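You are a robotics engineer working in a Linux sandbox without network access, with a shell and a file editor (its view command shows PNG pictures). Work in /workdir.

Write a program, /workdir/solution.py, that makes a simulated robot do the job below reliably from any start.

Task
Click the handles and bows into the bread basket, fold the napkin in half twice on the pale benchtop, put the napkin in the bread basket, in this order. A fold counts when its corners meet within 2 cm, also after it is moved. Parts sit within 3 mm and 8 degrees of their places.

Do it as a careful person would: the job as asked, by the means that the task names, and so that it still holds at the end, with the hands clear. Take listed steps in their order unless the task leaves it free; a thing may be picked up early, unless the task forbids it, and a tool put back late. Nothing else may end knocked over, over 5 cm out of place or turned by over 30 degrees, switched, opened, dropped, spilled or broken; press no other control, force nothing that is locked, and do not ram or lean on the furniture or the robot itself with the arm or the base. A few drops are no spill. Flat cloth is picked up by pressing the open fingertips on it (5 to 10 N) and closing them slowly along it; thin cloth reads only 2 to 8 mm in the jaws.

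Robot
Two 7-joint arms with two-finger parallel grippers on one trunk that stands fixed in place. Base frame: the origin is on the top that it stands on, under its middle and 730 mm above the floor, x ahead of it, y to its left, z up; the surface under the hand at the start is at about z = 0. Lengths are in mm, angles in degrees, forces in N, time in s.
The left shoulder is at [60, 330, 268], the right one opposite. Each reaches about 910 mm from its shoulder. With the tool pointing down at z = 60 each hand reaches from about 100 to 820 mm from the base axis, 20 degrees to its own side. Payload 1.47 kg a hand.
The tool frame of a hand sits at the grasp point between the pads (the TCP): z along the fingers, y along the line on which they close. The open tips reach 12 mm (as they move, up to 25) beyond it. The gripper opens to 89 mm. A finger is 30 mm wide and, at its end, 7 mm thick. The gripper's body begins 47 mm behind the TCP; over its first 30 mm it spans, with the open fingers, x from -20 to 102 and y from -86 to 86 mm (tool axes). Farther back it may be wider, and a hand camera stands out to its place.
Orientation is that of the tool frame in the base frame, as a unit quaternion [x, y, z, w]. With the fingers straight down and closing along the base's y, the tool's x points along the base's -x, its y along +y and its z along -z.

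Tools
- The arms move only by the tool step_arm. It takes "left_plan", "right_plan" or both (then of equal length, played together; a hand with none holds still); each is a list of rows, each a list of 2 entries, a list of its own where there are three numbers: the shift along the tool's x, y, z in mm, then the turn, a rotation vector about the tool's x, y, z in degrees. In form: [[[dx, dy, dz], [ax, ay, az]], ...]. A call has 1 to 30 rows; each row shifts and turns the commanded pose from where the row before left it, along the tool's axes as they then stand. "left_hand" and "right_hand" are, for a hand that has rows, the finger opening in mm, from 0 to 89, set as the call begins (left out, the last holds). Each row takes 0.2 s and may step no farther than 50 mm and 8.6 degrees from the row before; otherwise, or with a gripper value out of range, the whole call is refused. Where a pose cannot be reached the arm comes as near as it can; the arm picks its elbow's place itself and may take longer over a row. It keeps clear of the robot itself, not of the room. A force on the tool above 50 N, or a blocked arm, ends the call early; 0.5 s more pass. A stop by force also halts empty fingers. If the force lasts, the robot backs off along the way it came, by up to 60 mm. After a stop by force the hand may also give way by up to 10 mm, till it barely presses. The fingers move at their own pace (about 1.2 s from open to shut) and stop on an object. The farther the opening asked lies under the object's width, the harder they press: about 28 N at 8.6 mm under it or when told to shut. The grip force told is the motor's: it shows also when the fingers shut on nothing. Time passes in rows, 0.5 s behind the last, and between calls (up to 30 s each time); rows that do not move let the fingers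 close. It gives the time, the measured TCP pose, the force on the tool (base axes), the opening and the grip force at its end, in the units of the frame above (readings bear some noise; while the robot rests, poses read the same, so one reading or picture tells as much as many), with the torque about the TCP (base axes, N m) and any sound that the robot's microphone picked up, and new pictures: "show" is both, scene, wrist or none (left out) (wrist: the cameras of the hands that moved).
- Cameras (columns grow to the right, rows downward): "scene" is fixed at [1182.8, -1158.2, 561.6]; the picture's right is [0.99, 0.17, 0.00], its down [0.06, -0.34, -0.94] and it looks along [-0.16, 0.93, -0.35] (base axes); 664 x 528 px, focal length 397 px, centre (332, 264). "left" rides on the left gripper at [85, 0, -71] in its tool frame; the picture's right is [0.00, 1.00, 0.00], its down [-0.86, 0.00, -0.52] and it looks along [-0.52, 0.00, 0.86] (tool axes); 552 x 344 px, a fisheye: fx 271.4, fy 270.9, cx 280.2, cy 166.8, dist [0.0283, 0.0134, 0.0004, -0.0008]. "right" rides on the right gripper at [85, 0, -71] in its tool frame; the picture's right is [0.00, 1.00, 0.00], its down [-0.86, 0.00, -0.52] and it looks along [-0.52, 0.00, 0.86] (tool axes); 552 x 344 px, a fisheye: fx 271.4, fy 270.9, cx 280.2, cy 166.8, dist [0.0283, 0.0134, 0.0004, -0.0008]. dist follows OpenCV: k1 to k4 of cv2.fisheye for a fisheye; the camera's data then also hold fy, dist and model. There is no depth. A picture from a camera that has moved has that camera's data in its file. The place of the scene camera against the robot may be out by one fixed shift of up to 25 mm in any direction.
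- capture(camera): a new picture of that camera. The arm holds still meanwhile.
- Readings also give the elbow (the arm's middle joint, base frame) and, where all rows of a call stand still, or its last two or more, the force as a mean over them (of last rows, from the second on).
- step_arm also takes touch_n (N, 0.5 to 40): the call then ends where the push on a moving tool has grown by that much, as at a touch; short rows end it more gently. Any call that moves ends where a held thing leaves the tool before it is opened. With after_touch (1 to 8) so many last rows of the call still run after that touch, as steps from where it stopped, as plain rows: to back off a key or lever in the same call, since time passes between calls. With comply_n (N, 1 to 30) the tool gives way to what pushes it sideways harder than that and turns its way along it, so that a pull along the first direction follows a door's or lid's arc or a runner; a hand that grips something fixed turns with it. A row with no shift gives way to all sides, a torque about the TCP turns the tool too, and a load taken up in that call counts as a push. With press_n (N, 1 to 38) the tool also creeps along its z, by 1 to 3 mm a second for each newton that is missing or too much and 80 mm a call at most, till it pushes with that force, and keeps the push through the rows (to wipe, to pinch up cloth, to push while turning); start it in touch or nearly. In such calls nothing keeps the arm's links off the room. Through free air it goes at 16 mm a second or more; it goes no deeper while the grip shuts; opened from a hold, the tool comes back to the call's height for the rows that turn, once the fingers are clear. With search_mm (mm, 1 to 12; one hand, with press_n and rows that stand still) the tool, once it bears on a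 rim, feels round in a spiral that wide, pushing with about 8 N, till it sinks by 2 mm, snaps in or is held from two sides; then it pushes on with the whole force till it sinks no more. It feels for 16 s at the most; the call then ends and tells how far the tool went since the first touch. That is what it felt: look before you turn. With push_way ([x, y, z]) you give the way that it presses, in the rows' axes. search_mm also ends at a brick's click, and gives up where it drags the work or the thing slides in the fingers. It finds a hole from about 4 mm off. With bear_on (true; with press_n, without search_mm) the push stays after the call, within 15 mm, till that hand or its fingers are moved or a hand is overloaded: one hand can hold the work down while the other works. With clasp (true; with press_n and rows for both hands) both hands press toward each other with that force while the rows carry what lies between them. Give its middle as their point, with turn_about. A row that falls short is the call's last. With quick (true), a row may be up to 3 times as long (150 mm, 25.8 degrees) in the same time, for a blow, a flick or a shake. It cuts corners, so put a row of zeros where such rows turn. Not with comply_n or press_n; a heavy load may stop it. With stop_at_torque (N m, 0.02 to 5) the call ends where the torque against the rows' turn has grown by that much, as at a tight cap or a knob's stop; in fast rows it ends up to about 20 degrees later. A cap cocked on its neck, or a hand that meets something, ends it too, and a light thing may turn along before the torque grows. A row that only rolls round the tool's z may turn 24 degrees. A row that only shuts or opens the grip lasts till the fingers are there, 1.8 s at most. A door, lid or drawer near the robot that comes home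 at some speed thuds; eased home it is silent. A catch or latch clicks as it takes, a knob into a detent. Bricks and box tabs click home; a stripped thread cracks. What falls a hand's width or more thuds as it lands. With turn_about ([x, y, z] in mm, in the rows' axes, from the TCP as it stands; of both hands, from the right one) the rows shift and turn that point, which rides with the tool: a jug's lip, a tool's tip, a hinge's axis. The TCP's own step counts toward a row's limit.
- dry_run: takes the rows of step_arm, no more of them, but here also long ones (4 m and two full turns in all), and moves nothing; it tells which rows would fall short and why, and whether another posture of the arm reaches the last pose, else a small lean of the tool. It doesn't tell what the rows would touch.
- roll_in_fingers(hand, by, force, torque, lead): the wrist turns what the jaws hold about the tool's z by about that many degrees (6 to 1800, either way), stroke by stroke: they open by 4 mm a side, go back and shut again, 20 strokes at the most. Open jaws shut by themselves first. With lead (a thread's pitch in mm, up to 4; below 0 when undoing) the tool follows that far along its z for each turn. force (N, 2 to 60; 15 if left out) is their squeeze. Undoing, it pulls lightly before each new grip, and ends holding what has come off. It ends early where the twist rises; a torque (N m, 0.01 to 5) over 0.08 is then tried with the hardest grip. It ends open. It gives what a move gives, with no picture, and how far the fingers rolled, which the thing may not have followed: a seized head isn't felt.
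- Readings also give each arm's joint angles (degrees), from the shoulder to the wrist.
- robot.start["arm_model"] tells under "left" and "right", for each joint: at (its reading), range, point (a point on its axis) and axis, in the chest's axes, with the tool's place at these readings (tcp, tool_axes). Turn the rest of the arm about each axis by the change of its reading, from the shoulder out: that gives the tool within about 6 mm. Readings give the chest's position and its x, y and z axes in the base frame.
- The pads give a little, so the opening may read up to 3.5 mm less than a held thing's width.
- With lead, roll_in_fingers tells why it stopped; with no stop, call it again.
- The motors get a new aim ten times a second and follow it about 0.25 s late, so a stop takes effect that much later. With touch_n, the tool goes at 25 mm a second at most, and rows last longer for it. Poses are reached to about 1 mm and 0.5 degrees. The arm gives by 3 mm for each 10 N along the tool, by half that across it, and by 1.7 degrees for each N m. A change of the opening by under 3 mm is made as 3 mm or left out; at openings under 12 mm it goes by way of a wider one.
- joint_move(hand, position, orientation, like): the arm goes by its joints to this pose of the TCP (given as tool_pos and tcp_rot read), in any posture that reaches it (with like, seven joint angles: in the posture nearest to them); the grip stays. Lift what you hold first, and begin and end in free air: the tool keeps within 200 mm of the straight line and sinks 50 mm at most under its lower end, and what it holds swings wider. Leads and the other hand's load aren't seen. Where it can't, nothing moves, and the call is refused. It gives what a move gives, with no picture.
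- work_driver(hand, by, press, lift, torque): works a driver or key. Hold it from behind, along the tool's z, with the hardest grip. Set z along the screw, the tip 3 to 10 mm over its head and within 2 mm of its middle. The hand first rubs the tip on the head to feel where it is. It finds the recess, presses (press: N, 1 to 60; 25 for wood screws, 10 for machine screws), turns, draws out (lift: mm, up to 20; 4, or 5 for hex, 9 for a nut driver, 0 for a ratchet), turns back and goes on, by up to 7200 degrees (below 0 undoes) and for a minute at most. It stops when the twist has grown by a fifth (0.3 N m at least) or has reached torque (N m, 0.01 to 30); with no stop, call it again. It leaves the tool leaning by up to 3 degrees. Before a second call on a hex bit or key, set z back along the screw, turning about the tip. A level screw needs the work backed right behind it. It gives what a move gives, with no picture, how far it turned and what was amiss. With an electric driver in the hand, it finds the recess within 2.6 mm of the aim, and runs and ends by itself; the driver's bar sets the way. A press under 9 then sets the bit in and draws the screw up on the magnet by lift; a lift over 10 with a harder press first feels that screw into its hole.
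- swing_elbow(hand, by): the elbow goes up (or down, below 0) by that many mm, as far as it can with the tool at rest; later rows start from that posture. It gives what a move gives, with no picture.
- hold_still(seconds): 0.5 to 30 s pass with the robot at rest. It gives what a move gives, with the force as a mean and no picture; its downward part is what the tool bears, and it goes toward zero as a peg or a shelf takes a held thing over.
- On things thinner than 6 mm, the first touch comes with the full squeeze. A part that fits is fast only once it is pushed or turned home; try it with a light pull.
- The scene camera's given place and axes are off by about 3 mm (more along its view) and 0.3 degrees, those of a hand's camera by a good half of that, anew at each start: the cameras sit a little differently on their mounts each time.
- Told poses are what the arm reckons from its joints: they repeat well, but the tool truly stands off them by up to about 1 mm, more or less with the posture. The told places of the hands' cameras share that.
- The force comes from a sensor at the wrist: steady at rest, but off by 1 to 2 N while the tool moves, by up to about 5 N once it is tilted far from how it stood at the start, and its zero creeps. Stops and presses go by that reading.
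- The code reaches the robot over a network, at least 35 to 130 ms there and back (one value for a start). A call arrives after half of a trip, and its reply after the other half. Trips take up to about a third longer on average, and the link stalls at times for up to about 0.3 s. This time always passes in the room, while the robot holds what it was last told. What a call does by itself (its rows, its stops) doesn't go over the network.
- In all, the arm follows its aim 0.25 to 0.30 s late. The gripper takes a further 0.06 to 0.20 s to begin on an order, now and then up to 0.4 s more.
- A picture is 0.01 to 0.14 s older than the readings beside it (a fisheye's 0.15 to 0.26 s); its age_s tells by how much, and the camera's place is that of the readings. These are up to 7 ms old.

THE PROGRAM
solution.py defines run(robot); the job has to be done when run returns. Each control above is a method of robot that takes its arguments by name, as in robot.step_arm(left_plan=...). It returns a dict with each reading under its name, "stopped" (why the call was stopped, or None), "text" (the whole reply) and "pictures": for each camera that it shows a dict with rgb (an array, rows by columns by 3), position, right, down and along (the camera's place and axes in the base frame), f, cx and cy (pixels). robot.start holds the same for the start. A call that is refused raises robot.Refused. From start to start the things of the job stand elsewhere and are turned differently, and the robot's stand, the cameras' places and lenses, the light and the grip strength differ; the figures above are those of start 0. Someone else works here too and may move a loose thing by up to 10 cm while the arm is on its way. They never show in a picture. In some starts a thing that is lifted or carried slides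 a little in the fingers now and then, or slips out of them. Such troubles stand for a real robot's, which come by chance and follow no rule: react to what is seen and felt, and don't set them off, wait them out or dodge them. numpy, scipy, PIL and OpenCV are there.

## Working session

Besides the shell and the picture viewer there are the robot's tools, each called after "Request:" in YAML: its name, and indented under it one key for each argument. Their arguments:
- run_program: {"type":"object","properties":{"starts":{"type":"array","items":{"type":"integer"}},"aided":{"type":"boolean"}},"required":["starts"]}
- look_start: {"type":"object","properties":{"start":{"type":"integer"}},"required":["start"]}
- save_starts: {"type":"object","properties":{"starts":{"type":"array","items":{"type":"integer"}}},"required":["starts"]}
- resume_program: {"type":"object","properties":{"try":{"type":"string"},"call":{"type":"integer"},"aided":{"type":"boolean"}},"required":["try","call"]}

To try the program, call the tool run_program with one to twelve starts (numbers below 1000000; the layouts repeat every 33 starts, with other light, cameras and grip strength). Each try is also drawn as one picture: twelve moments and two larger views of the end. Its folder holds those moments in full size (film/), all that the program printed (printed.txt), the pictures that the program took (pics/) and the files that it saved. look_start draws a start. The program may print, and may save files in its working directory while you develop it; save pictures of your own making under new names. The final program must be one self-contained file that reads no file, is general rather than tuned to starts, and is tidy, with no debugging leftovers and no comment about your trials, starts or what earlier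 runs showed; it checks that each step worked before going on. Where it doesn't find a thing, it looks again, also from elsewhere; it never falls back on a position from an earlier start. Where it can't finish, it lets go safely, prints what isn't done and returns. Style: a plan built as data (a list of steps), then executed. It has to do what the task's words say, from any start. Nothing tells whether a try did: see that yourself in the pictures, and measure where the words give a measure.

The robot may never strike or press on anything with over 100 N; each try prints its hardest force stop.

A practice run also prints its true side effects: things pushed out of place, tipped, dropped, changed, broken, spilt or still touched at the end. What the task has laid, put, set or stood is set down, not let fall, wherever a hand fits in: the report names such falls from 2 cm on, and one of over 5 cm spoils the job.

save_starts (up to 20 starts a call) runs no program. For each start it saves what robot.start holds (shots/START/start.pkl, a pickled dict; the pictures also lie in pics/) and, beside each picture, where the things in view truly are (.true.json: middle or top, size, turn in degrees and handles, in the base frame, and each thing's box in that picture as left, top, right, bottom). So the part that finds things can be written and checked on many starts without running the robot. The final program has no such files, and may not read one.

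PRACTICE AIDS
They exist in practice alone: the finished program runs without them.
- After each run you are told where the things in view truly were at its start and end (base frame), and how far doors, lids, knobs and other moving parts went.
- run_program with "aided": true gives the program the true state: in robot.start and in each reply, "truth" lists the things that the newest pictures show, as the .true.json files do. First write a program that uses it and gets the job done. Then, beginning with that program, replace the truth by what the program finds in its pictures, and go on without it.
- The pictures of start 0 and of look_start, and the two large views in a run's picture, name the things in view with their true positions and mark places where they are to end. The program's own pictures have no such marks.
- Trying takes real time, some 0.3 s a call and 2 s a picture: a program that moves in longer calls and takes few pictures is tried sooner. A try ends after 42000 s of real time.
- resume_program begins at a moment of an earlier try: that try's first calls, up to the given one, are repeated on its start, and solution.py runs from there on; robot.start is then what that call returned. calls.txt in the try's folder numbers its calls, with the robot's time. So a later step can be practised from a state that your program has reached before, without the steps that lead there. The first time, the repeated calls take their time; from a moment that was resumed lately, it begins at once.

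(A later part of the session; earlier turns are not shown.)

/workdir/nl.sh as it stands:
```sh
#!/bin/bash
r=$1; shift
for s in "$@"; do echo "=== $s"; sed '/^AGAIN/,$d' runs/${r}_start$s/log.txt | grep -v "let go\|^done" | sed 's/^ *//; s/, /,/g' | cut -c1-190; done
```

```bash
cd /workdir && ls runs | grep 116_ | tr '\n' ' '; ./nl.sh 116 149 104 106 101
```

```text
116_start101 116_start103 116_start104 116_start106 116_start113 116_start117 116_start118 116_start119 116_start129 116_start142 116_start149 116_start99 === 149
both [[106,462,0],[-554,462,0]]
NAP t82 n12 [[-69,126,1],[-65,200,1],[35,420,1],[-98,263,1]] d[74,312,140,242,71,206] area 0.32 rect [125,299]
seen [('c2:1',0.988),('c3:2',0.93),('c0:3',0.88)]
draw out
pinch 32 [('r','c0:62','[-12,149]',2.2)]
NAP t106 n15 [[-150,31,3],[-136,129,1],[26,302,1],[-159,252,1]] d[99,323,221,237,125,192] area 0.13 rect [119,136]
seen [('c3:3',0.983),('c2:8',0.975)]
pinch 32 [('l','c3:27','[-133,248]',2.5)]
pair span 198 [0,0] [2.2,1.4]
hung span 277 [2.2,1.4] t143
NAP t157 n18 [[-117,360,3],[-171,64,1],[129,22,3],[161,295,16]] d[301,419,286,303,404,275] area 0.96 rect [321,293]
seen [('c1:4',0.973),('c0:3',0.959)]
pinch 32 [('l','c1:26','[-147,75]',2.5)]
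pinch 32 [('r','c0:27','[-100,340]',2.2)]
pair span 269 [-180,180] [2.5,2.2]
hung span 293 [2.5,2.2] t227
NAP t238 n21 [[-148,266,7],[163,283,3],[159,26,1],[-153,30,1]] d[311,391,236,257,404,312] area 0.93 rect [315,282]
seen [('c2:4',0.982),('c3:4',0.981),('c1:21',0.905)]
pinch 32 [('l','c1:100','[135,187]',2.2)]
pinch 32 [('r','c0:77','[-133,190]',2.5)]
pair span 268 [0,180] [2.2,2.5]
hanging t288 n22 [[-145,-14,-35],[165,-8,-34],[171,-30,-39],[-142,-31,-39]] d[310,316,18,23,308,313]
landed t292 n23 [[-148,42,1],[168,42,1],[170,39,1],[-146,37,2]] d[316,318,5,4,314,316]
NAP t320 n29 [[-148,42,1],[168,42,1],[170,39,1],[-146,37,2]] d[316,318,5,4,314,316] area 0.54 rect [319,159]
pinch 40 [('l','c3:157','[11,49]',14.0),('r','c0:211','[8,185]',15.1)]
pinch 44 [('l','c3:157','[11,49]',4.0),('r','c0:211','[8,185]',3.2)]
hanging t363 n30 [[-153,39,20],[-152,40,18],[-142,34,18],[-158,33,22]] d[2,12,8,12,10,17]
landed t368 n31 [[-63,39,3],[-59,39,2],[-55,35,1],[-64,36,4]] d[4,9,3,6,6,10]
NAP t383 n33 [[-63,39,3],[-60,39,2],[-55,35,1],[-64,37,4]] d[3,9,2,6,5,10] area 0.28 rect [162,160]
NAP t404 n37 [[-63,39,3],[-60,39,2],[-55,35,1],[-64,37,4]] d[3,9,2,6,5,10] area 0.28 rect [161,161]
pinch 58 [('l','c2:145','[65,116]',4.7)]
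hanging t430 n38 [[360,36,22],[358,37,20],[365,51,17],[361,8,31]] d[3,17,29,16,31,45]
landed t435 n39 [[376,168,8],[370,166,8],[373,165,6],[375,167,11]] d[6,5,3,4,6,6]
NAP t452 n43 [[376,167,8],[370,165,8],[373,164,6],[376,166,11]] d[6,5,3,4,7,6] area 0.26 rect [162,159]
=== 104
both [[560,149,0],[91,614,0]]
NAP t87 n17 [[-87,238,1],[-52,297,1],[86,476,2],[-71,351,1]] d[69,294,114,226,57,200] area 0.28 rect [115,290]
seen [('c2:1',0.986),('c3:3',0.937),('c0:1',0.895),('c0:67',0.888)]
draw out
pinch 32 [('l','c0:51','[-37,230]',3.2)]
NAP t120 n20 [[84,44,1],[89,102,1],[117,334,1],[26,165,1]] d[57,291,134,234,89,192] area 0.16 rect [107,187]
seen [('c3:2',0.985),('c2:58',0.907)]
pinch 32 [('r','c2:50','[78,302]',2.3)]
pair span 256 [90,180] [3.2,2.3]
hung span 308 [3.6,2.3] t153
NAP t165 n23 [[159,286,1],[98,149,1],[-195,215,22],[-61,174,6]] d[151,362,247,300,161,141] area 0.51 rect [360,188]
seen [('c1:5',0.977),('c3:5',0.922),('c0:45',0.919)]
pinch 32 [('l','c1:25','[90,173]',2.3)]
pair span 272 [0,-180] [2.3,2.3]
hung span 313 [2.3,2.3] t198
NAP t208 n26 [[47,62,1],[167,282,14],[-119,209,1],[30,324,1]] d[250,221,262,295,144,189] area 0.53 rect [284,255]
seen [('c2:2',0.988),('c0:0',0.986)]
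pinch 32 [('r','c0:30','[34,89]',2.0)]
pair span 231 [-90,0] [2.3,2.3]
hung span 263 [2.3,2.0] t243
NAP t255 n29 [[-150,283,18],[91,282,8],[190,73,1],[-111,29,1]] d[241,400,257,231,324,304] area 0.86 rect [308,271]
seen [('c3:5',0.973)]
pinch 32 [('l','c3:24','[-93,45]',2.0)]
pair span 247 [0,90] [2.0,2.0]
hung span 264 [2.0,2.0] t284
NAP t298 n32 [[-111,272,12],[-122,139,1],[107,34,4],[142,282,12]] d[134,322,254,252,301,250] area 0.76 rect [279,273]
seen [('c2:3',0.98),('c1:75',0.946),('c0:52',0.902)]
pinch 32 [('r','c2:27','[86,52]',2.0)]
pair span 240 [-90,0] [2.0,2.0]
hung span 262 [2.0,2.0] t329
NAP t341 n35 [[192,71,1],[-105,28,1],[-146,276,17],[98,287,9]] d[301,396,236,253,329,244] area 0.86 rect [306,275]
seen [('c1:4',0.965)]
pinch 32 [('l','c1:26','[-85,45]',2.0)]
pair span 248 [0,90] [2.0,2.0]
hung span 267 [2.0,2.0] t374
NAP t386 n38 [[112,30,1],[142,283,13],[-105,272,14],[-136,151,1]] d[255,326,276,247,307,126] area 0.79 rect [283,280]
seen [('c0:4',0.979),('c3:25',0.862)]
pinch 32 [('r','c0:26','[92,47]',2.0)]
pair span 244 [-90,0] [2.0,2.0]
hung span 263 [2.0,2.0] t419
NAP t430 n41 [[-150,281,14],[96,282,12],[193,69,1],[-109,27,1]] d[245,403,258,234,327,305] area 0.85 rect [306,272]
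seen [('c3:3',0.968),('c1:52',0.867)]
pinch 32 [('l','c3:27','[-89,45]',2.3)]
pair span 246 [0,90] [2.0,2.0]
hung span 263 [2.0,2.0] t463
NAP t476 n44 [[-113,273,12],[-132,139,1],[97,25,2],[143,279,13]] d[136,325,256,256,309,258] area 0.77 rect [278,280]
seen [('c2:1',0.982),('c1:73',0.95)]
pinch 32 [('r','c2:29','[75,44]',2.0)]
pair span 249 [-90,0] [2.3,2.0]
hung span 263 [2.0,2.0] t508
setback (spread the napkin): the napkin would not open out
NAP t526 n47 [[192,68,1],[-108,28,1],[-145,281,2],[100,279,16]] d[303,399,231,256,327,246] area 0.89 rect [309,285]
seen [('c0:5',0.971),('c1:2',0.958),('c2:22',0.953)]
pinch 32 [('l','c1:28','[-86,45]',2.3)]
pinch 32 [('r','c2:25','[-126,297]',1.6)]
pair span 255 [0,-180] [2.3,1.6]
hung span 287 [2.3,1.6] t575
NAP t587 n50 [[144,25,1],[146,283,2],[-131,277,20],[-168,47,1]] d[257,373,313,277,392,233] area 0.89 rect [308,284]
seen [('c3:2',0.981),('c0:5',0.972),('c1:22',0.939)]
pinch 32 [('l','c1:103','[127,182]',2.3)]
pinch 32 [('r','c2:83','[-123,194]',2.0)]
pair span 251 [0,0] [2.3,2.0]
hanging t636 n51 [[145,-32,-33],[143,-3,-27],[-138,-31,-33],[-158,-42,-31]] d[30,284,303,283,304,23]
landed t640 n52 [[155,40,2],[151,41,1],[-150,44,16],[-156,44,19]] d[4,305,311,302,307,6]
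NAP t667 n58 [[156,40,2],[151,41,1],[-150,44,16],[-155,43,19]] d[5,306,311,302,307,6] area 0.53 rect [316,161]
pinch 40 [('l','c2:145','[-5,40]',13.7),('r','c2:199','[-4,178]',13.7)]
pinch 44 [('l','c2:145','[-5,40]',3.2),('r','c2:199','[-4,178]',3.6)]
hanging t701 n59 [[-107,34,22],[-123,43,21],[-136,36,31],[-136,32,36]] d[18,30,32,18,23,7]
landed t706 n60 [[-21,30,1],[-25,32,4],[-28,32,17],[-21,27,10]] d[5,17,9,13,9,11]
NAP t719 n62 [[-21,30,1],[-25,32,4],[-28,32,17],[-21,27,11]] d[5,17,10,13,9,10] area 0.28 rect [162,161]
NAP t737 n66 [[-21,30,1],[-25,32,4],[-28,32,17],[-21,27,11]] d[5,17,10,13,9,10] area 0.28 rect [162,160]
pinch 58 [('r','c0:143','[98,110]',4.9)]
hanging t762 n67 [[361,61,1],[359,48,5],[367,37,16],[365,36,20]] d[14,29,31,17,20,5]
landed t767 n68 [[369,152,6],[371,155,10],[372,160,21],[374,167,13]] d[6,17,17,12,12,10]
NAP t781 n72 [[369,152,6],[372,155,10],[372,160,21],[374,167,12]] d[6,17,17,12,12,11] area 0.27 rect [163,159]
cpu 60
=== 106
lead [[563,147,0],[96,613,0]]
NAP t81 n15 [[-56,154,3],[-20,213,1],[136,403,1],[-11,307,1]] d[69,315,160,246,94,176] area 0.27 rect [98,299]
seen [('c3:3',0.972),('c2:3',0.94),('c0:1',0.898)]
pinch 32 [('l','c2:27','[110,398]',2.9)]
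pinch 32 [('r','c3:27','[16,304]',0.0)]
!! step_arm 125.6 stopped in row 2 (right hand): the held thing left the tool; the commanded pose is now the measured one
pinch 40 [('r','c3:27','[16,304]',0.0)]
pinch 48 [('r','c3:27','[16,304]',3.2)]
pair span 133 [90,0] [3.2,3.2]
hung span 141 [1.9,3.2] t153
NAP t165 n18 [[-74,237,1],[-121,84,1],[126,268,5],[-51,292,3]] d[161,202,59,308,220,178] area 0.44 rect [299,188]
seen [('c1:4',0.973)]
pinch 32 [('r','c1:26','[-120,110]',1.9)]
pair span 261 [90,0] [1.9,1.9]
hung span 310 [1.9,1.9] t193
NAP t205 n21 [[-87,94,1],[-169,283,12],[133,239,15],[83,188,2]] d[206,263,194,305,270,72] area 0.56 rect [280,228]
seen [('c0:2',0.965),('c3:61',0.931),('c1:44',0.892)]
pinch 32 [('l','c0:30','[-69,118]',1.9)]
pair span 190 [0,90] [1.9,1.9]
hung span 260 [1.9,1.9] t235
NAP t248 n24 [[147,280,19],[-101,283,3],[-178,51,1],[120,27,1]] d[249,397,254,244,339,299] area 0.88 rect [299,285]
seen [('c3:3',0.978),('c2:2',0.974)]
pinch 32 [('l','c0:103','[113,182]',2.6)]
pinch 32 [('r','c1:84','[-139,208]',1.9)]
pair span 254 [0,0] [2.6,1.9]
hanging t298 n25 [[154,-14,-32],[-126,-38,-34],[-149,-41,-37],[150,-19,-31]] d[282,305,7,23,277,300]
landed t302 n26 [[160,41,1],[-155,39,1],[-154,39,2],[154,41,2]] d[315,314,6,1,309,308]
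NAP t326 n32 [[159,41,1],[-155,39,1],[-154,37,2],[154,41,2]] d[315,313,6,2,309,308] area 0.52 rect [312,163]
pinch 40 [('l','c2:148','[-6,44]',12.8),('r','c2:210','[-4,184]',13.4)]
pinch 44 [('l','c2:148','[-6,44]',2.9)]
lead 3.2
hanging t366 n33 [[-115,31,6],[-121,12,40],[-122,10,41],[-114,29,26]] d[39,42,20,3,22,25]
landed t370 n34 [[-42,29,2],[-11,6,1],[-13,5,1],[-13,21,1]] d[38,37,30,2,15,16]
NAP t384 n36 [[-42,29,2],[-12,7,1],[-13,5,2],[-14,20,1]] d[37,37,30,2,14,15] area 0.29 rect [173,168]
NAP t404 n40 [[-42,29,2],[-12,7,1],[-13,5,2],[-14,20,1]] d[37,37,30,2,14,15] area 0.29 rect [173,168]
pinch 58 [('r','c3:140','[95,108]',9.3)]
hanging t426 n41 [[348,47,1],[381,43,24],[386,45,26],[340,65,1]] d[41,45,19,5,52,55]
landed t430 n42 [[366,154,7],[392,178,6],[393,177,6],[356,152,6]] d[36,36,10,2,45,45]
NAP t446 n46 [[367,154,7],[392,178,6],[393,177,6],[357,153,6]] d[35,35,10,2,44,44] area 0.27 rect [181,158]
check: the napkin measures [181. 158.] and is not folded square
=== 101
both [[564,149,0],[94,613,0]]
NAP t101 n17 [[-120,226,1],[-89,294,1],[52,485,1],[-127,380,1]] d[75,312,154,238,94,208] area 0.31 rect [125,297]
seen [('c2:1',0.988),('c3:0',0.985),('c0:1',0.926)]
pinch 32 [('r','c3:30','[-99,390]',2.4)]
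pinch 32 [('l','c0:30','[-95,242]',0.0)]
pinch 40 [('l','c0:30','[-95,242]',2.0)]
pair span 148 [-270,90] [2.0,2.4]
hung span 227 [2.0,2.4] t167
NAP t180 n20 [[110,254,14],[150,46,7],[-155,47,1],[-137,307,10]] d[211,337,253,305,387,261] area 0.93 rect [310,300]
seen [('c2:1',0.983),('c1:4',0.951),('c3:26',0.946)]
pinch 32 [('l','c0:64','[140,197]',2.0)]
pinch 32 [('r','c3:106','[-121,202]',2.0)]
pair span 260 [0,0] [2.0,2.0]
hanging t232 n21 [[146,7,5],[149,-44,-32],[-161,-26,-37],[-136,6,6]] d[63,311,282,310,292,59]
landed t237 n22 [[163,40,1],[150,42,9],[-162,38,1],[-125,65,1]] d[16,325,290,312,276,46]
NAP t268 n28 [[162,39,1],[150,42,9],[-162,38,1],[-125,65,1]] d[15,325,289,312,276,46] area 0.53 rect [319,161]
pinch 40 [('l','c3:131','[3,45]',13.3),('r','c3:169','[-3,182]',13.9)]
pinch 44 [('l','c3:131','[3,45]',9.2),('r','c3:169','[-3,182]',3.1)]
hanging t303 n29 [[-111,104,1],[-92,29,33],[-127,49,18],[-146,124,32]] d[84,60,51,43,109,78]
landed t308 n30 [[-73,98,1],[5,25,1],[-33,52,1],[-24,132,2]] d[107,61,60,47,111,80]
NAP t322 n32 [[-74,97,1],[5,25,1],[-33,53,1],[-25,131,3]] d[107,60,60,48,111,79] area 0.34 rect [201,190]
check: the napkin measures [201. 190.] and is not folded square
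NAP t343 n36 [[-74,97,1],[5,25,1],[-33,53,1],[-25,131,3]] d[107,60,60,48,111,79] area 0.34 rect [201,190]
pinch 58 [('r','c3:132','[107,130]',2.7)]
hanging t366 n37 [[362,43,1],[393,94,39],[380,34,21],[310,47,14]] d[71,28,53,64,99,71]
landed t371 n38 [[366,123,6],[413,203,6],[382,164,10],[309,160,7]] d[92,44,68,50,112,74]
NAP t386 n42 [[366,123,6],[413,203,6],[382,162,9],[309,160,7]] d[93,42,68,52,113,74] area 0.32 rect [194,199]
check: the napkin measures [194. 199.] and is not folded square
```

```bash
cd /workdir && cat dev/mocknap.py dev/mock.py /tmp/mk2.py dev/k1.py; cat dev/off.py | head -30
```

```text
import sys,time
exec(open('/workdir/dev/mock.py').read())
class Fake:
    def __init__(s,pose,size): s.pose,s.size=pose,np.array(size,float)
    def rectangle(s,yaw):
        k=round(wrap(yaw-heading(s.pose.R[:,0]))/90); return level(s.pose.p,heading(s.pose.R[:,0])+90*k),(s.size[::-1] if k%2 else s.size)
    def halfway(s,p,yaw): q=s.pose.to_own(p); return s.pose.to_base([0,q[1],0])
    def centre_line_end(s,a,b): return a.p+22*unit(b.p-a.p)+153*s.pose.R[:,1]
def stage(name,f,m):
    t=time.process_time(); t0=m.s['t']
    try: f(); r='ok'
    except Setback as e: r='SETBACK '+str(e)
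    print(f'  {name:8s} {r} cpu {time.process_time()-t:.1f} sim {m.s["t"]-t0:.0f}',end='')
for n in map(int,sys.argv[1:]):
    m,rig,scene=mock(n); B=rig.bench; N=NapkinWork(scene); print('layout',n)
    sq=B.carrying(level([0,160,0],0)); N.cloth=Fake(sq,(306,306))
    cs=[Corner(sq.to_base([x,-153,0]),0,0,1) for x in(153,-153)]
    N.hem=tuple(cs); 
    stage('fold1',N.fold_once,m); print()
    N.cloth=Fake(B.carrying(level([0,115,0],0)),(316,160))
    wa=N.ways_across
    def lw(mid,span):
        for c,(p,l) in wa(mid,span):
            N.last=(round(c,1),B.to_own(l.p)[:2].round(),round(wrap(heading(l.R[:,0])-scene.yaw)),[B.to_own(x[2].p)[:2].round() for x in p.values()],[round(tilt(-x[-1].R[:,2])) for x in p.values()]); yield c,(p,l)
    N.ways_across=lw; N.last=None
    stage('fold2',N.fold_again,m); print(N.last)
    N.cloth=Fake(level(scene.napkin_at,N.nose),(160,160))
    N.look=lambda *a:None
    stage('basket',N.put_in_basket,m); print([a.name for a in rig.arms if not a.parked],B.to_own(N.cloth.pose.p).round())
exec(open('/workdir/dev/off.py').read()); exec(open('/workdir/dev/dbg.py').read()); exec(open('/workdir/dev/ts.py').read())
import json,copy
class Mock:
    class Refused(Exception): pass
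    def __init__(self,n):
        self.start=pickle.load(open(f'/workdir/shots/{n}/start.pkl','rb'))
        self.T=[];
        for f in sorted(glob.glob(f'/workdir/shots/{n}/**/*.true.json',recursive=True)):
            for t in json.load(open(f))['things']:
                if not any(t['name']==o['name'] and t.get('centre',t.get('top'))==o.get('centre',o.get('top')) for o in self.T): self.T.append(t)
        self.s={k:v for k,v in self.start.items() if k!='pictures'}; self.rig=None; self.grip=2.0; self.calls=0
    def setq(self,arm,q):
        P=arm.chain(q)[0]; self.s[arm.name+'_joint angles']=np.degrees(q).tolist()
    def setp(self,arm,P):
        self.s[arm.name+'_tool_pos']=P.p.tolist(); self.s[arm.name+'_tcp_rot']=Rotation.from_matrix(P.R).as_quat().tolist()
    def out(self): self.s['stopped']=None; self.s['text']=''; self.calls+=1; return dict(self.s)
    def step_arm(self,**a):
        if a.get('touch_n') and 'left_plan' in a and 'right_plan' in a:
            n=max(0,int((283-apart(*[x.pose.p for x in self.rig.arms]))/10)); a={**a,'left_plan':a['left_plan'][:min(n,2)],'right_plan':a['right_plan'][:min(n,2)]}
        for arm in self.rig.arms:
            P=arm.pose; q=arm.joints
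            for sh,sp in a.get(arm.name+'_plan',[]):
                P=Pose(P.to_base(sh),P.R@turn(sp)); q2=arm.solve(P,q)
                if q2 is None: print('   MOCK unreachable',arm.name,self.rig.bench.to_own(P.p).round())
                else: q=q2
            self.setp(arm,P); self.setq(arm,q)
            if arm.name+'_hand' in a: self.s[arm.name+'_opening']=max(a[arm.name+'_hand'],self.grip)
        self.s['t']+=0.5+0.2*max(len(a.get(n+'_plan',[])) for n in('left','right'))
        return self.out()
    def joint_move(self,hand,position,orientation,like):
        arm=[a for a in self.rig.arms if a.name==hand][0]
        self.setp(arm,Pose(np.array(position),Rotation.from_quat(orientation).as_matrix())); self.setq(arm,np.radians(like)); self.s['t']+=2.5; return self.out()
    def dry_run(self,**a): return {'text':''}
    def hold_still(self,**a): return self.out()
def mock(n):
    m=Mock(n); rig=Rig(m); m.rig=rig; rig.bench=true_bench(m.T); rig.see=lambda arm:None
    return m,rig,TrueScene(rig,m.T)
import sys,time
exec(open('/workdir/dev/mock.py').read())
# spread with recorded pictures, mock arms
for run,n in (('057_start17',17),('057_start2',2),('057_start4',4),('057_start14',14),('057_start18',18),('057_start20',20)):
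    if not os.path.exists('runs/'+run+'/log.pkl'): continue
    m,rig,scene=mock(n); N=NapkinWork(scene); T=pairs_of('runs/'+run); it=iter(T[:2]+[None]); print(run,len(T))
    def look(*a):
        ls=next(it)
        if ls is None: raise Setback('end')
        vs=[View(l['pic'],l.get('o',0)) for l in ls]; N.cloth=Cloth(vs,level(scene.napkin_at,scene.yaw)); return vs
    N.look=look; tp=N.take_pair
    def ltp(*a,**k):
        h=tp(*a,**k); print('   pair',round(h.span),list(h.facings.values())); return h
    N.take_pair=ltp; do=N.draw_out
    def ldo(e): print('   draw'); return do(e)
    N.draw_out=ldo
    t=time.process_time()
    try: N.spread(); print('  spread',N.hem is not None)
    except Setback as e: print('  ',e)
    print('  cpu %.1f'%(time.process_time()-t),'sim',round(m.s['t']))
@logged
def run(robot):
    rig=Rig(robot); T=robot.start['truth']; rig.bench=B=true_bench(T); sc=TrueScene(rig,T); N=NapkinWork(sc)
    for place,yaw in (([8,118,0],0),([8,118,0],30),([8,118,0],-30),([8,170,0],0)):
        middle=B.carrying(level(place,yaw)); done={}
        for c,(paths,line) in N.ways_across(middle,137):
            first,second=sorted(paths,key=lambda arm:middle.to_own(paths[arm][2].p)[1])
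            if done.get(first.name,0)>=4 or c>25: continue
            tag=f'{place[1]} y{yaw} c{c:.1f} front={first.name[0]} line{ints(B.to_own(line.p)[:2])}{wrap(heading(line.R[:,0])-sc.yaw):.0f}'
            try:
                if first.name not in done:
                    ok=rig.try_travel(first,paths[first][0],onward=paths[first]); rig.reach(first,paths[first][0]); rig.swing_to(second,*paths[second])
                done[first.name]=done.get(first.name,0)+1
                plans=rig.rows(paths,4000,360); text=robot.dry_run(**{f"{arm.name}_plan":rows for arm,rows in plans.items()})['text']
                gs=[round(gap(*[a.balls(q) for a,q in zip(rig.arms,qs)])) for qs in zip(*[a.posture(*paths[a])[1] for a in rig.arms])]
                print(tag,gs,text.replace('\n',' ')[:330] if 'fall short' in text else 'OK')
            except Setback as e: print(tag,'SETBACK',e); done[first.name]=9
import pickle,glob,sys,os
exec(''.join(open(f'/workdir/src/{f}').read() for f in sorted(os.listdir('/workdir/src')) if f[0]<'y' and f.endswith('.py')))
sys.path.insert(0,'/workdir'); from mont import mont
np.set_printoptions(precision=1,suppress=True,linewidth=170)
def pairs_of(run):
    L=[l for l in pickle.load(open(run+'/log.pkl','rb')) if l['tag']=='v']
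    return list(zip(L[::3],L[1::3],L[2::3]))
def truec(l):
    t=[x for x in l['truth'] if x['name']=='napkin']
    return np.array(t[0]['own_corners']) if t else None
def ortho(ls,size=(440,440),cell=1.35,at=(0,190)):
    B=Pose(*ls[0]['bench']); P=Plan(B.carrying(level([*at,2],180)),size,cell)
    im=P.draw([View(l['pic'],l.get('o',89)) for l in ls])[0].astype(np.uint8)[::-1,::-1][::-1,:,::-1][:,:].copy()
    im=P.draw([View(l['pic'],l.get('o',89)) for l in ls])[0].astype(np.uint8)[...,::-1].copy()
    c=truec(ls[-1])
    if c is not None:
        for i,k in enumerate(P.index(c).astype(int)): cv2.circle(im,tuple(k),5,[(0,0,255),(0,200,0),(255,0,255),(0,255,255)][i],1)
    return im[:,::-1].copy()
```

```bash
cd /workdir && ./nl.sh 116 118 119 | cut -c1-150 | head -120
```

```text
=== 118
both [[105,463,0],[-555,462,0]]
NAP t79 n12 [[-49,140,1],[-45,232,1],[-4,443,1],[-103,286,1]] d[92,306,156,215,79,186] area 0.29 rect [110,299]
seen [('c2:1',0.986),('c0:3',0.906),('c3:2',0.863)]
pinch 32 [('r','c3:28','[-83,305]',1.9)]
pinch 32 [('l','c0:31','[-33,167]',2.4)]
pair span 147 [-180,-90] [2.4,1.9]
hung span 228 [2.4,1.9] t127
NAP t139 n15 [[146,281,20],[158,174,3],[-88,40,1],[-87,295,3]] d[109,336,234,280,274,255] area 0.74 rect [298,288]
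seen [('c2:1',0.983),('c3:78',0.907)]
pinch 32 [('l','c2:29','[-71,63]',1.9)]
pair span 225 [-180,-90] [2.4,1.9]
hung span 263 [1.9,1.9] t172
NAP t186 n18 [[-78,134,1],[95,51,1],[157,283,38],[-82,299,6]] d[192,280,165,243,306,242] area 0.59 rect [267,251]
seen [('c1:10',0.961),('c3:44',0.914)]
pinch 32 [('r','c0:30','[-50,146]',0.0)]
pinch 40 [('r','c0:30','[-50,146]',2.9)]
pair span 232 [180,90] [1.9,2.9]
hung span 280 [1.9,3.1] t236
NAP t248 n21 [[-152,306,1],[-56,148,1],[88,270,1],[-26,155,1]] d[185,243,197,188,31,161] area 0.32 rect [217,201]
seen [('c3:4',0.961),('c1:4',0.952)]
pinch 32 [('l','c3:29','[-25,184]',2.9)]
pair span 148 [-180,90] [2.9,2.9]
hung span 163 [2.9,2.9] t280
NAP t293 n24 [[-96,285,1],[87,268,14],[26,126,1],[106,284,29]] d[184,200,204,154,29,178] area 0.22 rect [146,231]
seen [('c2:20',0.901)]
NAP t313 n27 [[-95,285,1],[89,258,3],[26,126,1],[113,271,3]] d[186,200,209,145,27,168] area 0.24 rect [204,192]
seen [('c2:20',0.901),('c3:16',0.881)]
draw out
pinch 32 [('r','c2:13','[16,134]',8.8)]
setback (spread the napkin): the napkin is nowhere to be seen
NAP t360 n36 [[-105,250,1],[6,100,3],[-137,28,1],[32,96,3]] d[187,224,206,160,26,182] area 0.24 rect [171,241]
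seen []
pinch 32 [('l','c2:42','[-115,63]',1.9)]
pinch 32 [('r','c0:28','[-77,246]',3.1)]
pair span 187 [180,90] [1.9,2.9]
hung span 247 [1.9,3.1] t415
NAP t426 n39 [[-123,265,1],[48,328,17],[143,250,1],[33,306,1]] d[183,266,161,125,31,124] area 0.21 rect [292,94]
seen [('c0:4',0.889)]
NAP t445 n42 [[-123,265,1],[50,329,16],[147,253,1],[33,306,1]] d[185,270,161,125,32,126] area 0.19 rect [276,99]
seen []
draw out
pinch 32 [('r','c0:24','[-102,275]',1.6)]
NAP t472 n45 [[-140,44,1],[-42,195,28],[69,241,1],[-68,198,11]] d[182,287,170,123,31,144] area 0.17 rect [98,256]
seen [('c2:12',0.916),('c2:45',0.885),('c0:56',0.87),('c3:15',0.839)]
pinch 32 [('l','c2:20','[52,231]',1.2)]
pinch 40 [('l','c2:20','[52,231]',2.9)]
pair span 247 [0,90] [2.9,1.6]
hung span 293 [2.4,1.6] t518
NAP t529 n48 [[-162,280,1],[17,326,7],[159,298,5],[26,318,6]] d[185,321,192,145,12,135] area 0.20 rect [307,100]
seen [('c0:79',0.835)]
pinch 32 [('r','c1:22','[-2,314]',1.9)]
pair span 161 [0,0] [2.4,1.9]
hung span 154 [2.4,1.9] t560
NAP t579 n53 [[-135,74,11],[-44,294,12],[83,303,3],[-62,309,2]] d[238,316,246,128,25,145] area 0.23 rect [286,142]
seen [('c0:25',0.9)]
pinch 32 [('l','c0:34','[-115,101]',1.9)]
pair span 191 [180,90] [1.9,1.9]
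hung span 206 [1.9,1.9] t610
NAP t621 n56 [[135,282,73],[-108,301,4],[-106,66,11],[-120,253,7]] d[253,329,265,235,50,188] area 0.35 rect [343,166]
seen [('c2:3',0.969),('c2:43',0.909),('c1:5',0.866)]
pinch 32 [('r','c2:27','[-125,85]',2.4)]
pair span 308 [180,-180] [1.9,2.4]
hung span 346 [1.9,2.4] t658
NAP t670 n59 [[189,274,52],[50,177,1],[-182,274,17],[71,136,3]] d[176,373,187,252,46,289] area 0.41 rect [363,172]
seen [('c3:0',0.974)]
pinch 32 [('l','c1:21','[68,166]',2.4)]
pair span 260 [-180,-180] [2.4,2.4]
!! step_arm 696.6 stopped in row 9 (left hand): the held thing left the tool; the commanded pose is now the measured one
setback (spread the napkin): the napkin has left the fingers
!! step_arm 700.1 stopped in row 15 (left hand): the force on the tool passed its limit at 86 N (the readings are from after the stop); the commanded 
NAP t720 n62 [[-28,87,1],[-114,87,15],[-179,233,7],[-113,135,18]] d[87,210,99,160,48,119] area 0.23 rect [171,166]
seen [('c0:1',0.964),('c2:19',0.907),('c3:89',0.848)]
pinch 32 [('l','c0:28','[-51,103]',3.1)]
pinch 32 [('r','c2:27','[-154,242]',2.4)]
pair span 173 [180,180] [3.1,2.4]
hung span 344 [3.1,2.4] t773
NAP t786 n65 [[92,374,4],[-3,161,5],[-164,275,26],[4,196,2]] d[232,275,198,198,36,187] area 0.29 rect [202,188]
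seen [('c1:3',0.945)]
pinch 32 [('l','c3:10','[-3,189]',1.9)]
pair span 187 [-180,-180] [1.9,2.4]
EXC TimeUp() [('run',2317),('execute',2104),('spread',1911),('g',2260),('hang',1888),('carry',1752),('glide_all',390),('play',384),('c',2292)]
cpu 74
=== 119
lead [[405,461,0],[-255,462,0]]
NAP t86 n15 [[-98,152,1],[-56,219,1],[109,412,1],[-63,338,1]] d[79,332,189,254,119,187] area 0.31 rect [117,312]
seen [('c3:4',0.985),('c0:1',0.947)]
pinch 32 [('l','c3:26','[-38,344]',2.0)]
pinch 32 [('r','c0:29','[-72,165]',2.0)]
pair span 182 [90,0] [2.0,2.0]
hung span 260 [2.0,2.0] t139
NAP t150 n18 [[-142,293,12],[-112,20,1],[197,45,1],[162,304,1]] d[275,420,304,310,395,261] area 0.92 rect [328,285]
seen [('c2:2',0.989)]
pinch 32 [('l','c2:32','[169,58]',2.4)]
pair span 369 [0,0] [2.4,2.0]
hung span 344 [2.4,2.0] t184
NAP t196 n21 [[-182,315,1],[34,125,1],[194,294,94],[31,135,1]] d[288,388,279,251,10,247] area 0.44 rect [388,187]
seen [('c1:4',0.975),('c0:2',0.952)]
pinch 32 [('r','c3:17','[23,149]',2.4)]
pair span 208 [0,0] [2.4,2.4]
hung span 258 [2.4,2.4] t231
NAP t243 n24 [[-142,35,1],[-124,271,14],[137,338,25],[-108,273,12]] d[237,413,241,270,16,254] area 0.39 rect [140,360]
seen []
pinch 32 [('l','c0:52','[-112,78]',2.0)]
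pair span 204 [90,90] [2.4,2.4]
hung span 205 [1.5,2.4] t280
NAP t293 n27 [[139,231,16],[-70,284,13],[-164,141,1],[-68,307,21]] d[215,317,220,172,24,193] area 0.33 rect [287,174]
seen [('c2:37',0.935)]
pinch 32 [('r','c2:26','[-138,141]',2.9)]
pair span 286 [90,180] [1.5,2.9]
hung span 342 [1.5,2.9] t326
NAP t336 n30 [[122,239,31],[0,134,11],[-195,298,1],[22,206,24]] d[162,324,106,255,76,237] area 0.30 rect [259,161]
seen [('c1:1',0.957)]
pinch 32 [('l','c1:29','[5,162]',2.0)]
pair span 210 [180,-180] [2.0,2.9]
!! step_arm 357.1 stopped in row 8 (right hand): the held thing left the tool; the commanded pose is now the measured one
setback (spread the napkin): the napkin has left the fingers
NAP t380 n33 [[189,183,7],[133,238,42],[58,206,3],[94,60,23]] d[85,133,156,90,183,152] area 0.27 rect [144,220]
seen []
draw out
```

```bash
cd /workdir && for s in 99 103 113 117 129 142; do ./nl.sh 116 $s | grep -v "hanging\|landed" | cut -c1-130 | head -24; done
```

```text
=== 99
both [[563,144,0],[97,612,0]]
NAP t79 n15 [[-85,154,2],[-35,219,1],[132,390,1],[-24,331,1]] d[82,320,187,239,113,167] area 0.30 rect [120,301]
seen [('c2:2',0.985),('c0:3',0.947),('c3:22',0.907)]
pinch 32 [('l','c2:31','[102,388]',2.5)]
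pinch 32 [('r','c0:27','[-59,164]',2.8)]
pair span 275 [0,0] [2.5,2.8]
hung span 345 [2.5,2.8] t130
NAP t144 n18 [[-178,275,1],[-31,191,1],[191,279,96],[34,146,6]] d[169,381,248,257,79,225] area 0.43 rect [427,165]
seen [('c3:4',0.981),('c0:1',0.951)]
pinch 32 [('r','c3:26','[24,170]',2.0)]
pair span 192 [0,0] [2.5,2.0]
hung span 292 [1.7,2.0] t173
NAP t187 n21 [[-136,18,1],[168,69,1],[101,284,21],[-157,278,17]] d[308,356,261,225,386,258] area 0.86 rect [305,275]
seen [('c0:2',0.98),('c2:44',0.919)]
pinch 32 [('l','c0:29','[-113,36]',2.0)]
pair span 254 [0,90] [2.5,2.0]
hung span 263 [2.0,2.0] t221
NAP t232 n24 [[148,282,15],[104,33,4],[-164,139,1],[-110,274,13]] d[253,344,259,289,323,145] area 0.81 rect [290,281]
seen [('c1:5',0.983),('c3:55',0.924),('c2:12',0.863)]
pinch 32 [('r','c1:25','[84,48]',2.0)]
pair span 244 [-90,0] [2.0,2.0]
hung span 264 [2.0,2.0] t261
NAP t274 n27 [[109,279,18],[-142,279,16],[-117,25,1],[191,69,1]] d[250,340,226,255,394,311] area 0.86 rect [309,273]
=== 103
lead [[457,510,0],[-203,511,0]]
NAP t78 n15 [[-92,201,1],[-77,260,1],[80,440,1],[-60,359,7]] d[61,294,161,239,101,162] area 0.26 rect [99,287]
seen [('c2:2',0.988),('c2:113',0.947),('c0:2',0.896),('c0:60',0.811)]
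pinch 32 [('l','c2:30','[50,443]',2.2)]
pinch 32 [('r','c0:28','[-83,228]',3.2)]
pair span 253 [0,90] [2.2,3.2]
hung span 308 [2.2,3.2] t121
NAP t133 n18 [[-184,274,1],[-92,187,1],[176,282,13],[-7,102,1]] d[127,360,247,285,120,257] area 0.43 rect [258,251]
seen [('c3:3',0.974),('c0:2',0.962)]
pinch 32 [('r','c3:28','[-14,129]',2.5)]
pair span 238 [0,0] [2.2,2.5]
hung span 257 [2.2,2.5] t166
NAP t179 n21 [[-127,21,1],[22,86,1],[120,290,43],[-132,282,14]] d[162,367,261,230,250,254] area 0.70 rect [279,275]
seen [('c1:86',0.917)]
pinch 32 [('l','c1:57','[70,56]',2.5)]
pair span 295 [0,90] [2.5,2.5]
hung span 338 [2.5,2.9] t214
NAP t228 n24 [[135,201,2],[170,289,84],[7,198,10],[-11,302,1]] d[125,128,178,201,200,106] area 0.31 rect [249,154]
seen [('c0:0',0.976),('c2:5',0.94)]
pinch 32 [('r','c2:25','[14,222]',2.5)]
pair span 176 [0,0] [2.5,2.5]
hung span 318 [2.5,2.5] t264
NAP t275 n27 [[28,227,9],[98,317,1],[-168,284,14],[-42,235,1]] d[114,204,71,268,162,136] area 0.26 rect [285,130]
=== 113
both [[556,415,0],[-104,412,0]]
NAP t100 n17 [[-6,259,9],[-3,324,1],[159,501,1],[-21,421,1]] d[66,293,163,240,98,197] area 0.31 rect [140,298]
seen [('c2:3',0.981),('c3:3',0.969),('c0:2',0.909),('c0:67',0.869)]
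draw out
pinch 32 [('l','c0:50','[37,285]',3.9)]
NAP t131 n20 [[108,19,1],[86,84,1],[191,305,1],[42,179,1]] d[69,298,173,245,104,195] area 0.25 rect [125,246]
seen [('c2:3',0.977),('c3:5',0.972),('c1:10',0.872)]
pinch 32 [('r','c2:83','[110,289]',2.3)]
pair span 241 [180,90] [3.5,2.3]
hung span 272 [2.0,2.3] t168
NAP t182 n23 [[174,256,4],[20,88,7],[-173,323,14],[-77,126,1]] d[229,354,283,304,105,219] area 0.44 rect [293,203]
seen [('c3:2',0.978),('c1:2',0.973),('c0:1',0.959)]
pinch 32 [('l','c1:29','[24,116]',2.3)]
pair span 218 [-180,180] [2.3,2.3]
hung span 265 [2.3,2.3] t217
NAP t229 n26 [[55,55,1],[161,279,23],[-142,239,2],[74,271,21]] d[249,270,218,306,87,219] area 0.43 rect [275,244]
seen [('c0:1',0.936)]
pinch 32 [('r','c0:29','[41,80]',2.0)]
pair span 232 [90,0] [2.3,2.0]
hung span 262 [2.3,2.0] t263
NAP t276 n29 [[-132,284,13],[109,272,13],[197,63,1],[-108,33,1]] d[241,396,252,227,323,306] area 0.83 rect [308,267]
seen [('c2:1',0.987),('c3:2',0.975)]
pinch 32 [('l','c2:30','[177,86]',2.3)]
=== 117
both [[506,462,0],[-154,462,0]]
NAP t90 n15 [[-59,269,1],[-45,324,1],[83,540,1],[-31,405,9]] d[57,306,139,251,83,177] area 0.27 rect [104,294]
seen [('c2:3',0.983),('c0:3',0.879)]
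draw out
pinch 32 [('l','c1:36','[-15,303]',2.1)]
NAP t122 n18 [[90,15,1],[92,57,15],[116,303,1],[50,136,1]] d[44,289,127,248,91,180] area 0.24 rect [102,265]
seen [('c2:0',0.98),('c3:5',0.934),('c2:103',0.921)]
pinch 32 [('r','c2:30','[96,281]',0.0)]
pinch 40 [('r','c2:30','[96,281]',4.4)]
pair span 233 [-180,-180] [2.1,3.9]
hung span 314 [0.7,3.9] t166
NAP t179 n21 [[-64,28,1],[-123,34,32],[-166,305,2],[-176,136,1]] d[67,295,156,276,119,169] area 0.28 rect [140,240]
seen [('c0:23',0.917)]
pinch 32 [('l','c0:21','[-63,49]',3.2)]
pair span 249 [180,-180] [2.8,3.9]
hung span 303 [2.8,3.9] t214
NAP t226 n24 [[182,277,7],[8,76,4],[-160,326,2],[0,199,2]] d[266,346,198,301,123,204] area 0.55 rect [301,242]
seen [('c1:4',0.978)]
pinch 32 [('r','c1:26','[2,101]',2.1)]
pair span 238 [90,180] [2.8,2.1]
hung span 266 [2.8,2.1] t258
NAP t269 n27 [[152,277,12],[-144,281,13],[-33,55,1],[9,236,1]] d[296,289,149,252,160,186] area 0.51 rect [293,227]
seen [('c2:2',0.983),('c0:136',0.91)]
=== 129
lead [[545,413,0],[-115,413,0]]
NAP t92 n15 [[-3,248,1],[8,319,1],[138,518,1],[-14,386,1]] d[72,305,138,238,71,201] area 0.28 rect [107,296]
seen [('c2:1',0.989),('c0:2',0.897),('c3:4',0.886),('c0:68',0.847)]
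draw out
pinch 32 [('l','c0:54','[48,266]',2.1)]
NAP t119 n18 [[88,10,13],[85,90,1],[135,346,1],[35,162,1]] d[81,339,161,261,88,209] area 0.21 rect [106,242]
seen [('c2:1',0.985),('c3:2',0.971),('c2:64',0.907)]
NAP t143 n21 [[93,8,1],[84,90,1],[135,346,1],[35,162,1]] d[82,341,165,261,87,209] area 0.30 rect [109,323]
seen [('c2:1',0.987),('c3:1',0.973),('c0:1',0.939),('c0:72',0.937)]
pinch 32 [('l','c2:29','[115,325]',0.0)]
pinch 40 [('l','c2:29','[115,325]',2.7)]
pinch 32 [('r','c0:50','[132,40]',2.7)]
pair span 286 [0,0] [2.7,2.7]
hung span 332 [2.7,2.7] t205
NAP t215 n24 [[-188,293,1],[-28,207,2],[171,282,3],[85,244,1]] d[182,359,277,213,119,94] area 0.35 rect [327,144]
seen [('c1:28',0.901),('c2:3',0.885),('c3:26',0.878)]
NAP t241 n30 [[-186,282,1],[-28,207,2],[171,282,3],[85,244,1]] d[175,357,274,213,119,94] area 0.38 rect [341,151]
seen [('c1:28',0.91),('c0:13',0.899)]
draw out
pinch 32 [('l','c1:4','[-32,209]',2.1)]
NAP t269 n33 [[-121,115,1],[114,43,9],[180,272,4],[94,241,1]] d[246,339,249,238,199,91] area 0.51 rect [229,285]
seen [('c0:4',0.926),('c3:74',0.869)]
pinch 32 [('r','c0:33','[-93,134]',2.1)]
=== 142
lead [[566,148,0],[99,614,0]]
NAP t86 n15 [[-57,166,1],[-52,245,1],[46,451,1],[-81,318,1]] d[79,303,155,228,79,183] area 0.28 rect [112,287]
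seen [('c2:4',0.987),('c3:4',0.956),('c0:3',0.888)]
pinch 32 [('l','c0:29','[-42,191]',1.9)]
pinch 32 [('r','c3:27','[-63,338]',1.9)]
pair span 149 [-270,90] [1.9,1.9]
hung span 207 [1.9,1.9] t139
NAP t152 n18 [[148,303,7],[142,46,1],[-164,43,3],[-91,262,9]] d[257,407,243,306,318,232] area 0.88 rect [310,288]
seen [('c1:2',0.985),('c0:33',0.953)]
pinch 32 [('l','c1:29','[118,63]',2.6)]
pinch 32 [('r','c0:25','[127,317]',2.6)]
pair span 254 [0,-180] [2.6,2.6]
hung span 284 [2.6,2.6] t213
NAP t226 n21 [[-122,299,18],[152,314,1],[170,19,2],[-92,19,9]] d[275,405,283,295,383,262] area 0.89 rect [294,289]
seen [('c2:2',0.983),('c3:28',0.952),('c1:14',0.906)]
pinch 32 [('l','c1:137','[139,177]',1.9)]
pinch 32 [('r','c0:129','[-103,172]',1.9)]
pair span 242 [0,0] [1.9,1.9]
NAP t298 n29 [[-100,93,1],[144,41,1],[152,39,4],[-104,48,10]] d[249,257,46,9,248,256] area 0.49 rect [292,160]
check: the napkin measures [292. 160.] and is not folded square
pinch 40 [('l','c3:106','[2,52]',13.1),('r','c0:137','[-3,189]',12.5)]
pinch 44 [('l','c3:106','[2,52]',9.6)]
lead 2.6
```

```bash
cd /workdir && ls runs/116_start129 | head; ./nl.sh 116 129 | tail -22 | cut -c1-160; wc -l runs/116_start129/calls.txt; tail -30 runs/116_start129/calls.txt | cut -c1-260
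```

```text
calls.txt
film
film.png
log.pkl
log.txt
out.pkl
pics
printed.txt
solution.py
NAP t562 n54 [[178,275,11],[158,113,23],[-6,135,1],[170,126,18]] d[164,231,149,167,18,177] area 0.29 rect [158,230]
seen [('c2:1',0.973)]
draw out
pinch 32 [('l','c1:65','[100,84]',2.3)]
NAP t595 n57 [[113,281,1],[179,81,28],[9,67,1],[180,114,15]] d[212,238,180,173,35,178] area 0.30 rect [160,249]
seen [('c2:2',0.976),('c0:47',0.94),('c0:9',0.894)]
pinch 32 [('r','c0:30','[90,263]',2.7)]
pair span 215 [90,180] [2.3,2.7]
hung span 251 [1.7,2.7] t629
NAP t643 n60 [[-153,284,28],[121,314,16],[179,150,32],[-101,103,1]] d[276,358,190,175,307,286] area 0.66 rect [310,212]
seen [('c3:4',0.953)]
setback (spread the napkin): the napkin is nowhere to be seen
setback (spread the napkin): the napkin is nowhere to be seen
setback (spread the napkin): the napkin is nowhere to be seen
setback (spread the napkin): the napkin is nowhere to be seen
setback (spread the napkin): the napkin is nowhere to be seen
setback (spread the napkin): the napkin is nowhere to be seen
setback (spread the napkin): the napkin is nowhere to be seen
setback (spread the napkin): the napkin is nowhere to be seen
setback (spread the napkin): the napkin is nowhere to be seen
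setback (spread the napkin): the napkin is nowhere to be seen
cpu 131
349 runs/116_start129/calls.txt
320 595.1 s capture
321 600.9 s joint_move
322 600.9 s dry_run
323 602.5 s step_arm
324 603.4 s step_arm
325 605.7 s step_arm
326 607.1 s step_arm
327 612.9 s step_arm
328 613.9 s step_arm
329 619.2 s step_arm
330 621.0 s step_arm
331 627.7 s step_arm
332 629.3 s step_arm
333 631.1 s step_arm
334 632.7 s step_arm
335 634.4 s step_arm
336 636.7 s joint_move
337 638.3 s step_arm
338 638.3 s capture
339 640.0 s step_arm
340 640.0 s capture
341 642.2 s step_arm
342 643.3 s step_arm
343 643.3 s capture
344 647.7 s step_arm
345 649.4 s step_arm
346 651.5 s step_arm
347 652.7 s joint_move
348 654.6 s joint_move
349 656.1 s joint_move
```

```bash
cd /workdir && ls runs/116_start129/film; cat /tmp/d1.py; tail -12 runs/116_start129/printed.txt | cut -c1-400
```

```text
00_0s.png
01_28s.png
02_58s.png
03_98s.png
04_124s.png
05_160s.png
06_204s.png
07_253s.png
08_319s.png
09_432s.png
10_538s.png
11_656s.png
exec(open('/workdir/dev/mock.py').read()); exec(open('/workdir/dev/nv.py').read().split('\n',1)[1])
m,rig,scene=mock(30); B=rig.bench; N=NapkinWork(scene); L,R=rig.arms
l=logof(116,129)[59]; P=Pose(*l['tool']); print(l['arm'],B.to_own(P.p),tilt(-P.R[:,2]))
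def put(a,P,q=None): m.setp(a,P); m.setq(a,a.posture(P)[1][0] if q is None else q)
put(L,P)
for f in (0,90,180,-90,-180):
  for sp in (251,):
    tr=N.track(R,f,sp-6,LAYING_OUT); s,stops=R.posture(*tr)
    if stops is None: print(f,'inf'); continue
    put(R,tr[-1],stops[-1]); put(L,P); L.parked=R.parked=False
    print(f,round(s,1),round(tilt(-tr[-1].R[:,2])),np.degrees(stops[-1]).round(),'gap',gap(L.balls(L.joints)[2:],R.balls(R.joints)[2:]).round())
    N.let_go([R])
    for a in (R,L,R):
        try: rig.park(a); print('  parked',a.name)
        except Setback as e: print('  ',e,np.degrees(a.joints).round(),'gap',gap(L.balls(L.joints)[2:],R.balls(R.joints)[2:]).round(),rig.leeway(a,a.joints))
```

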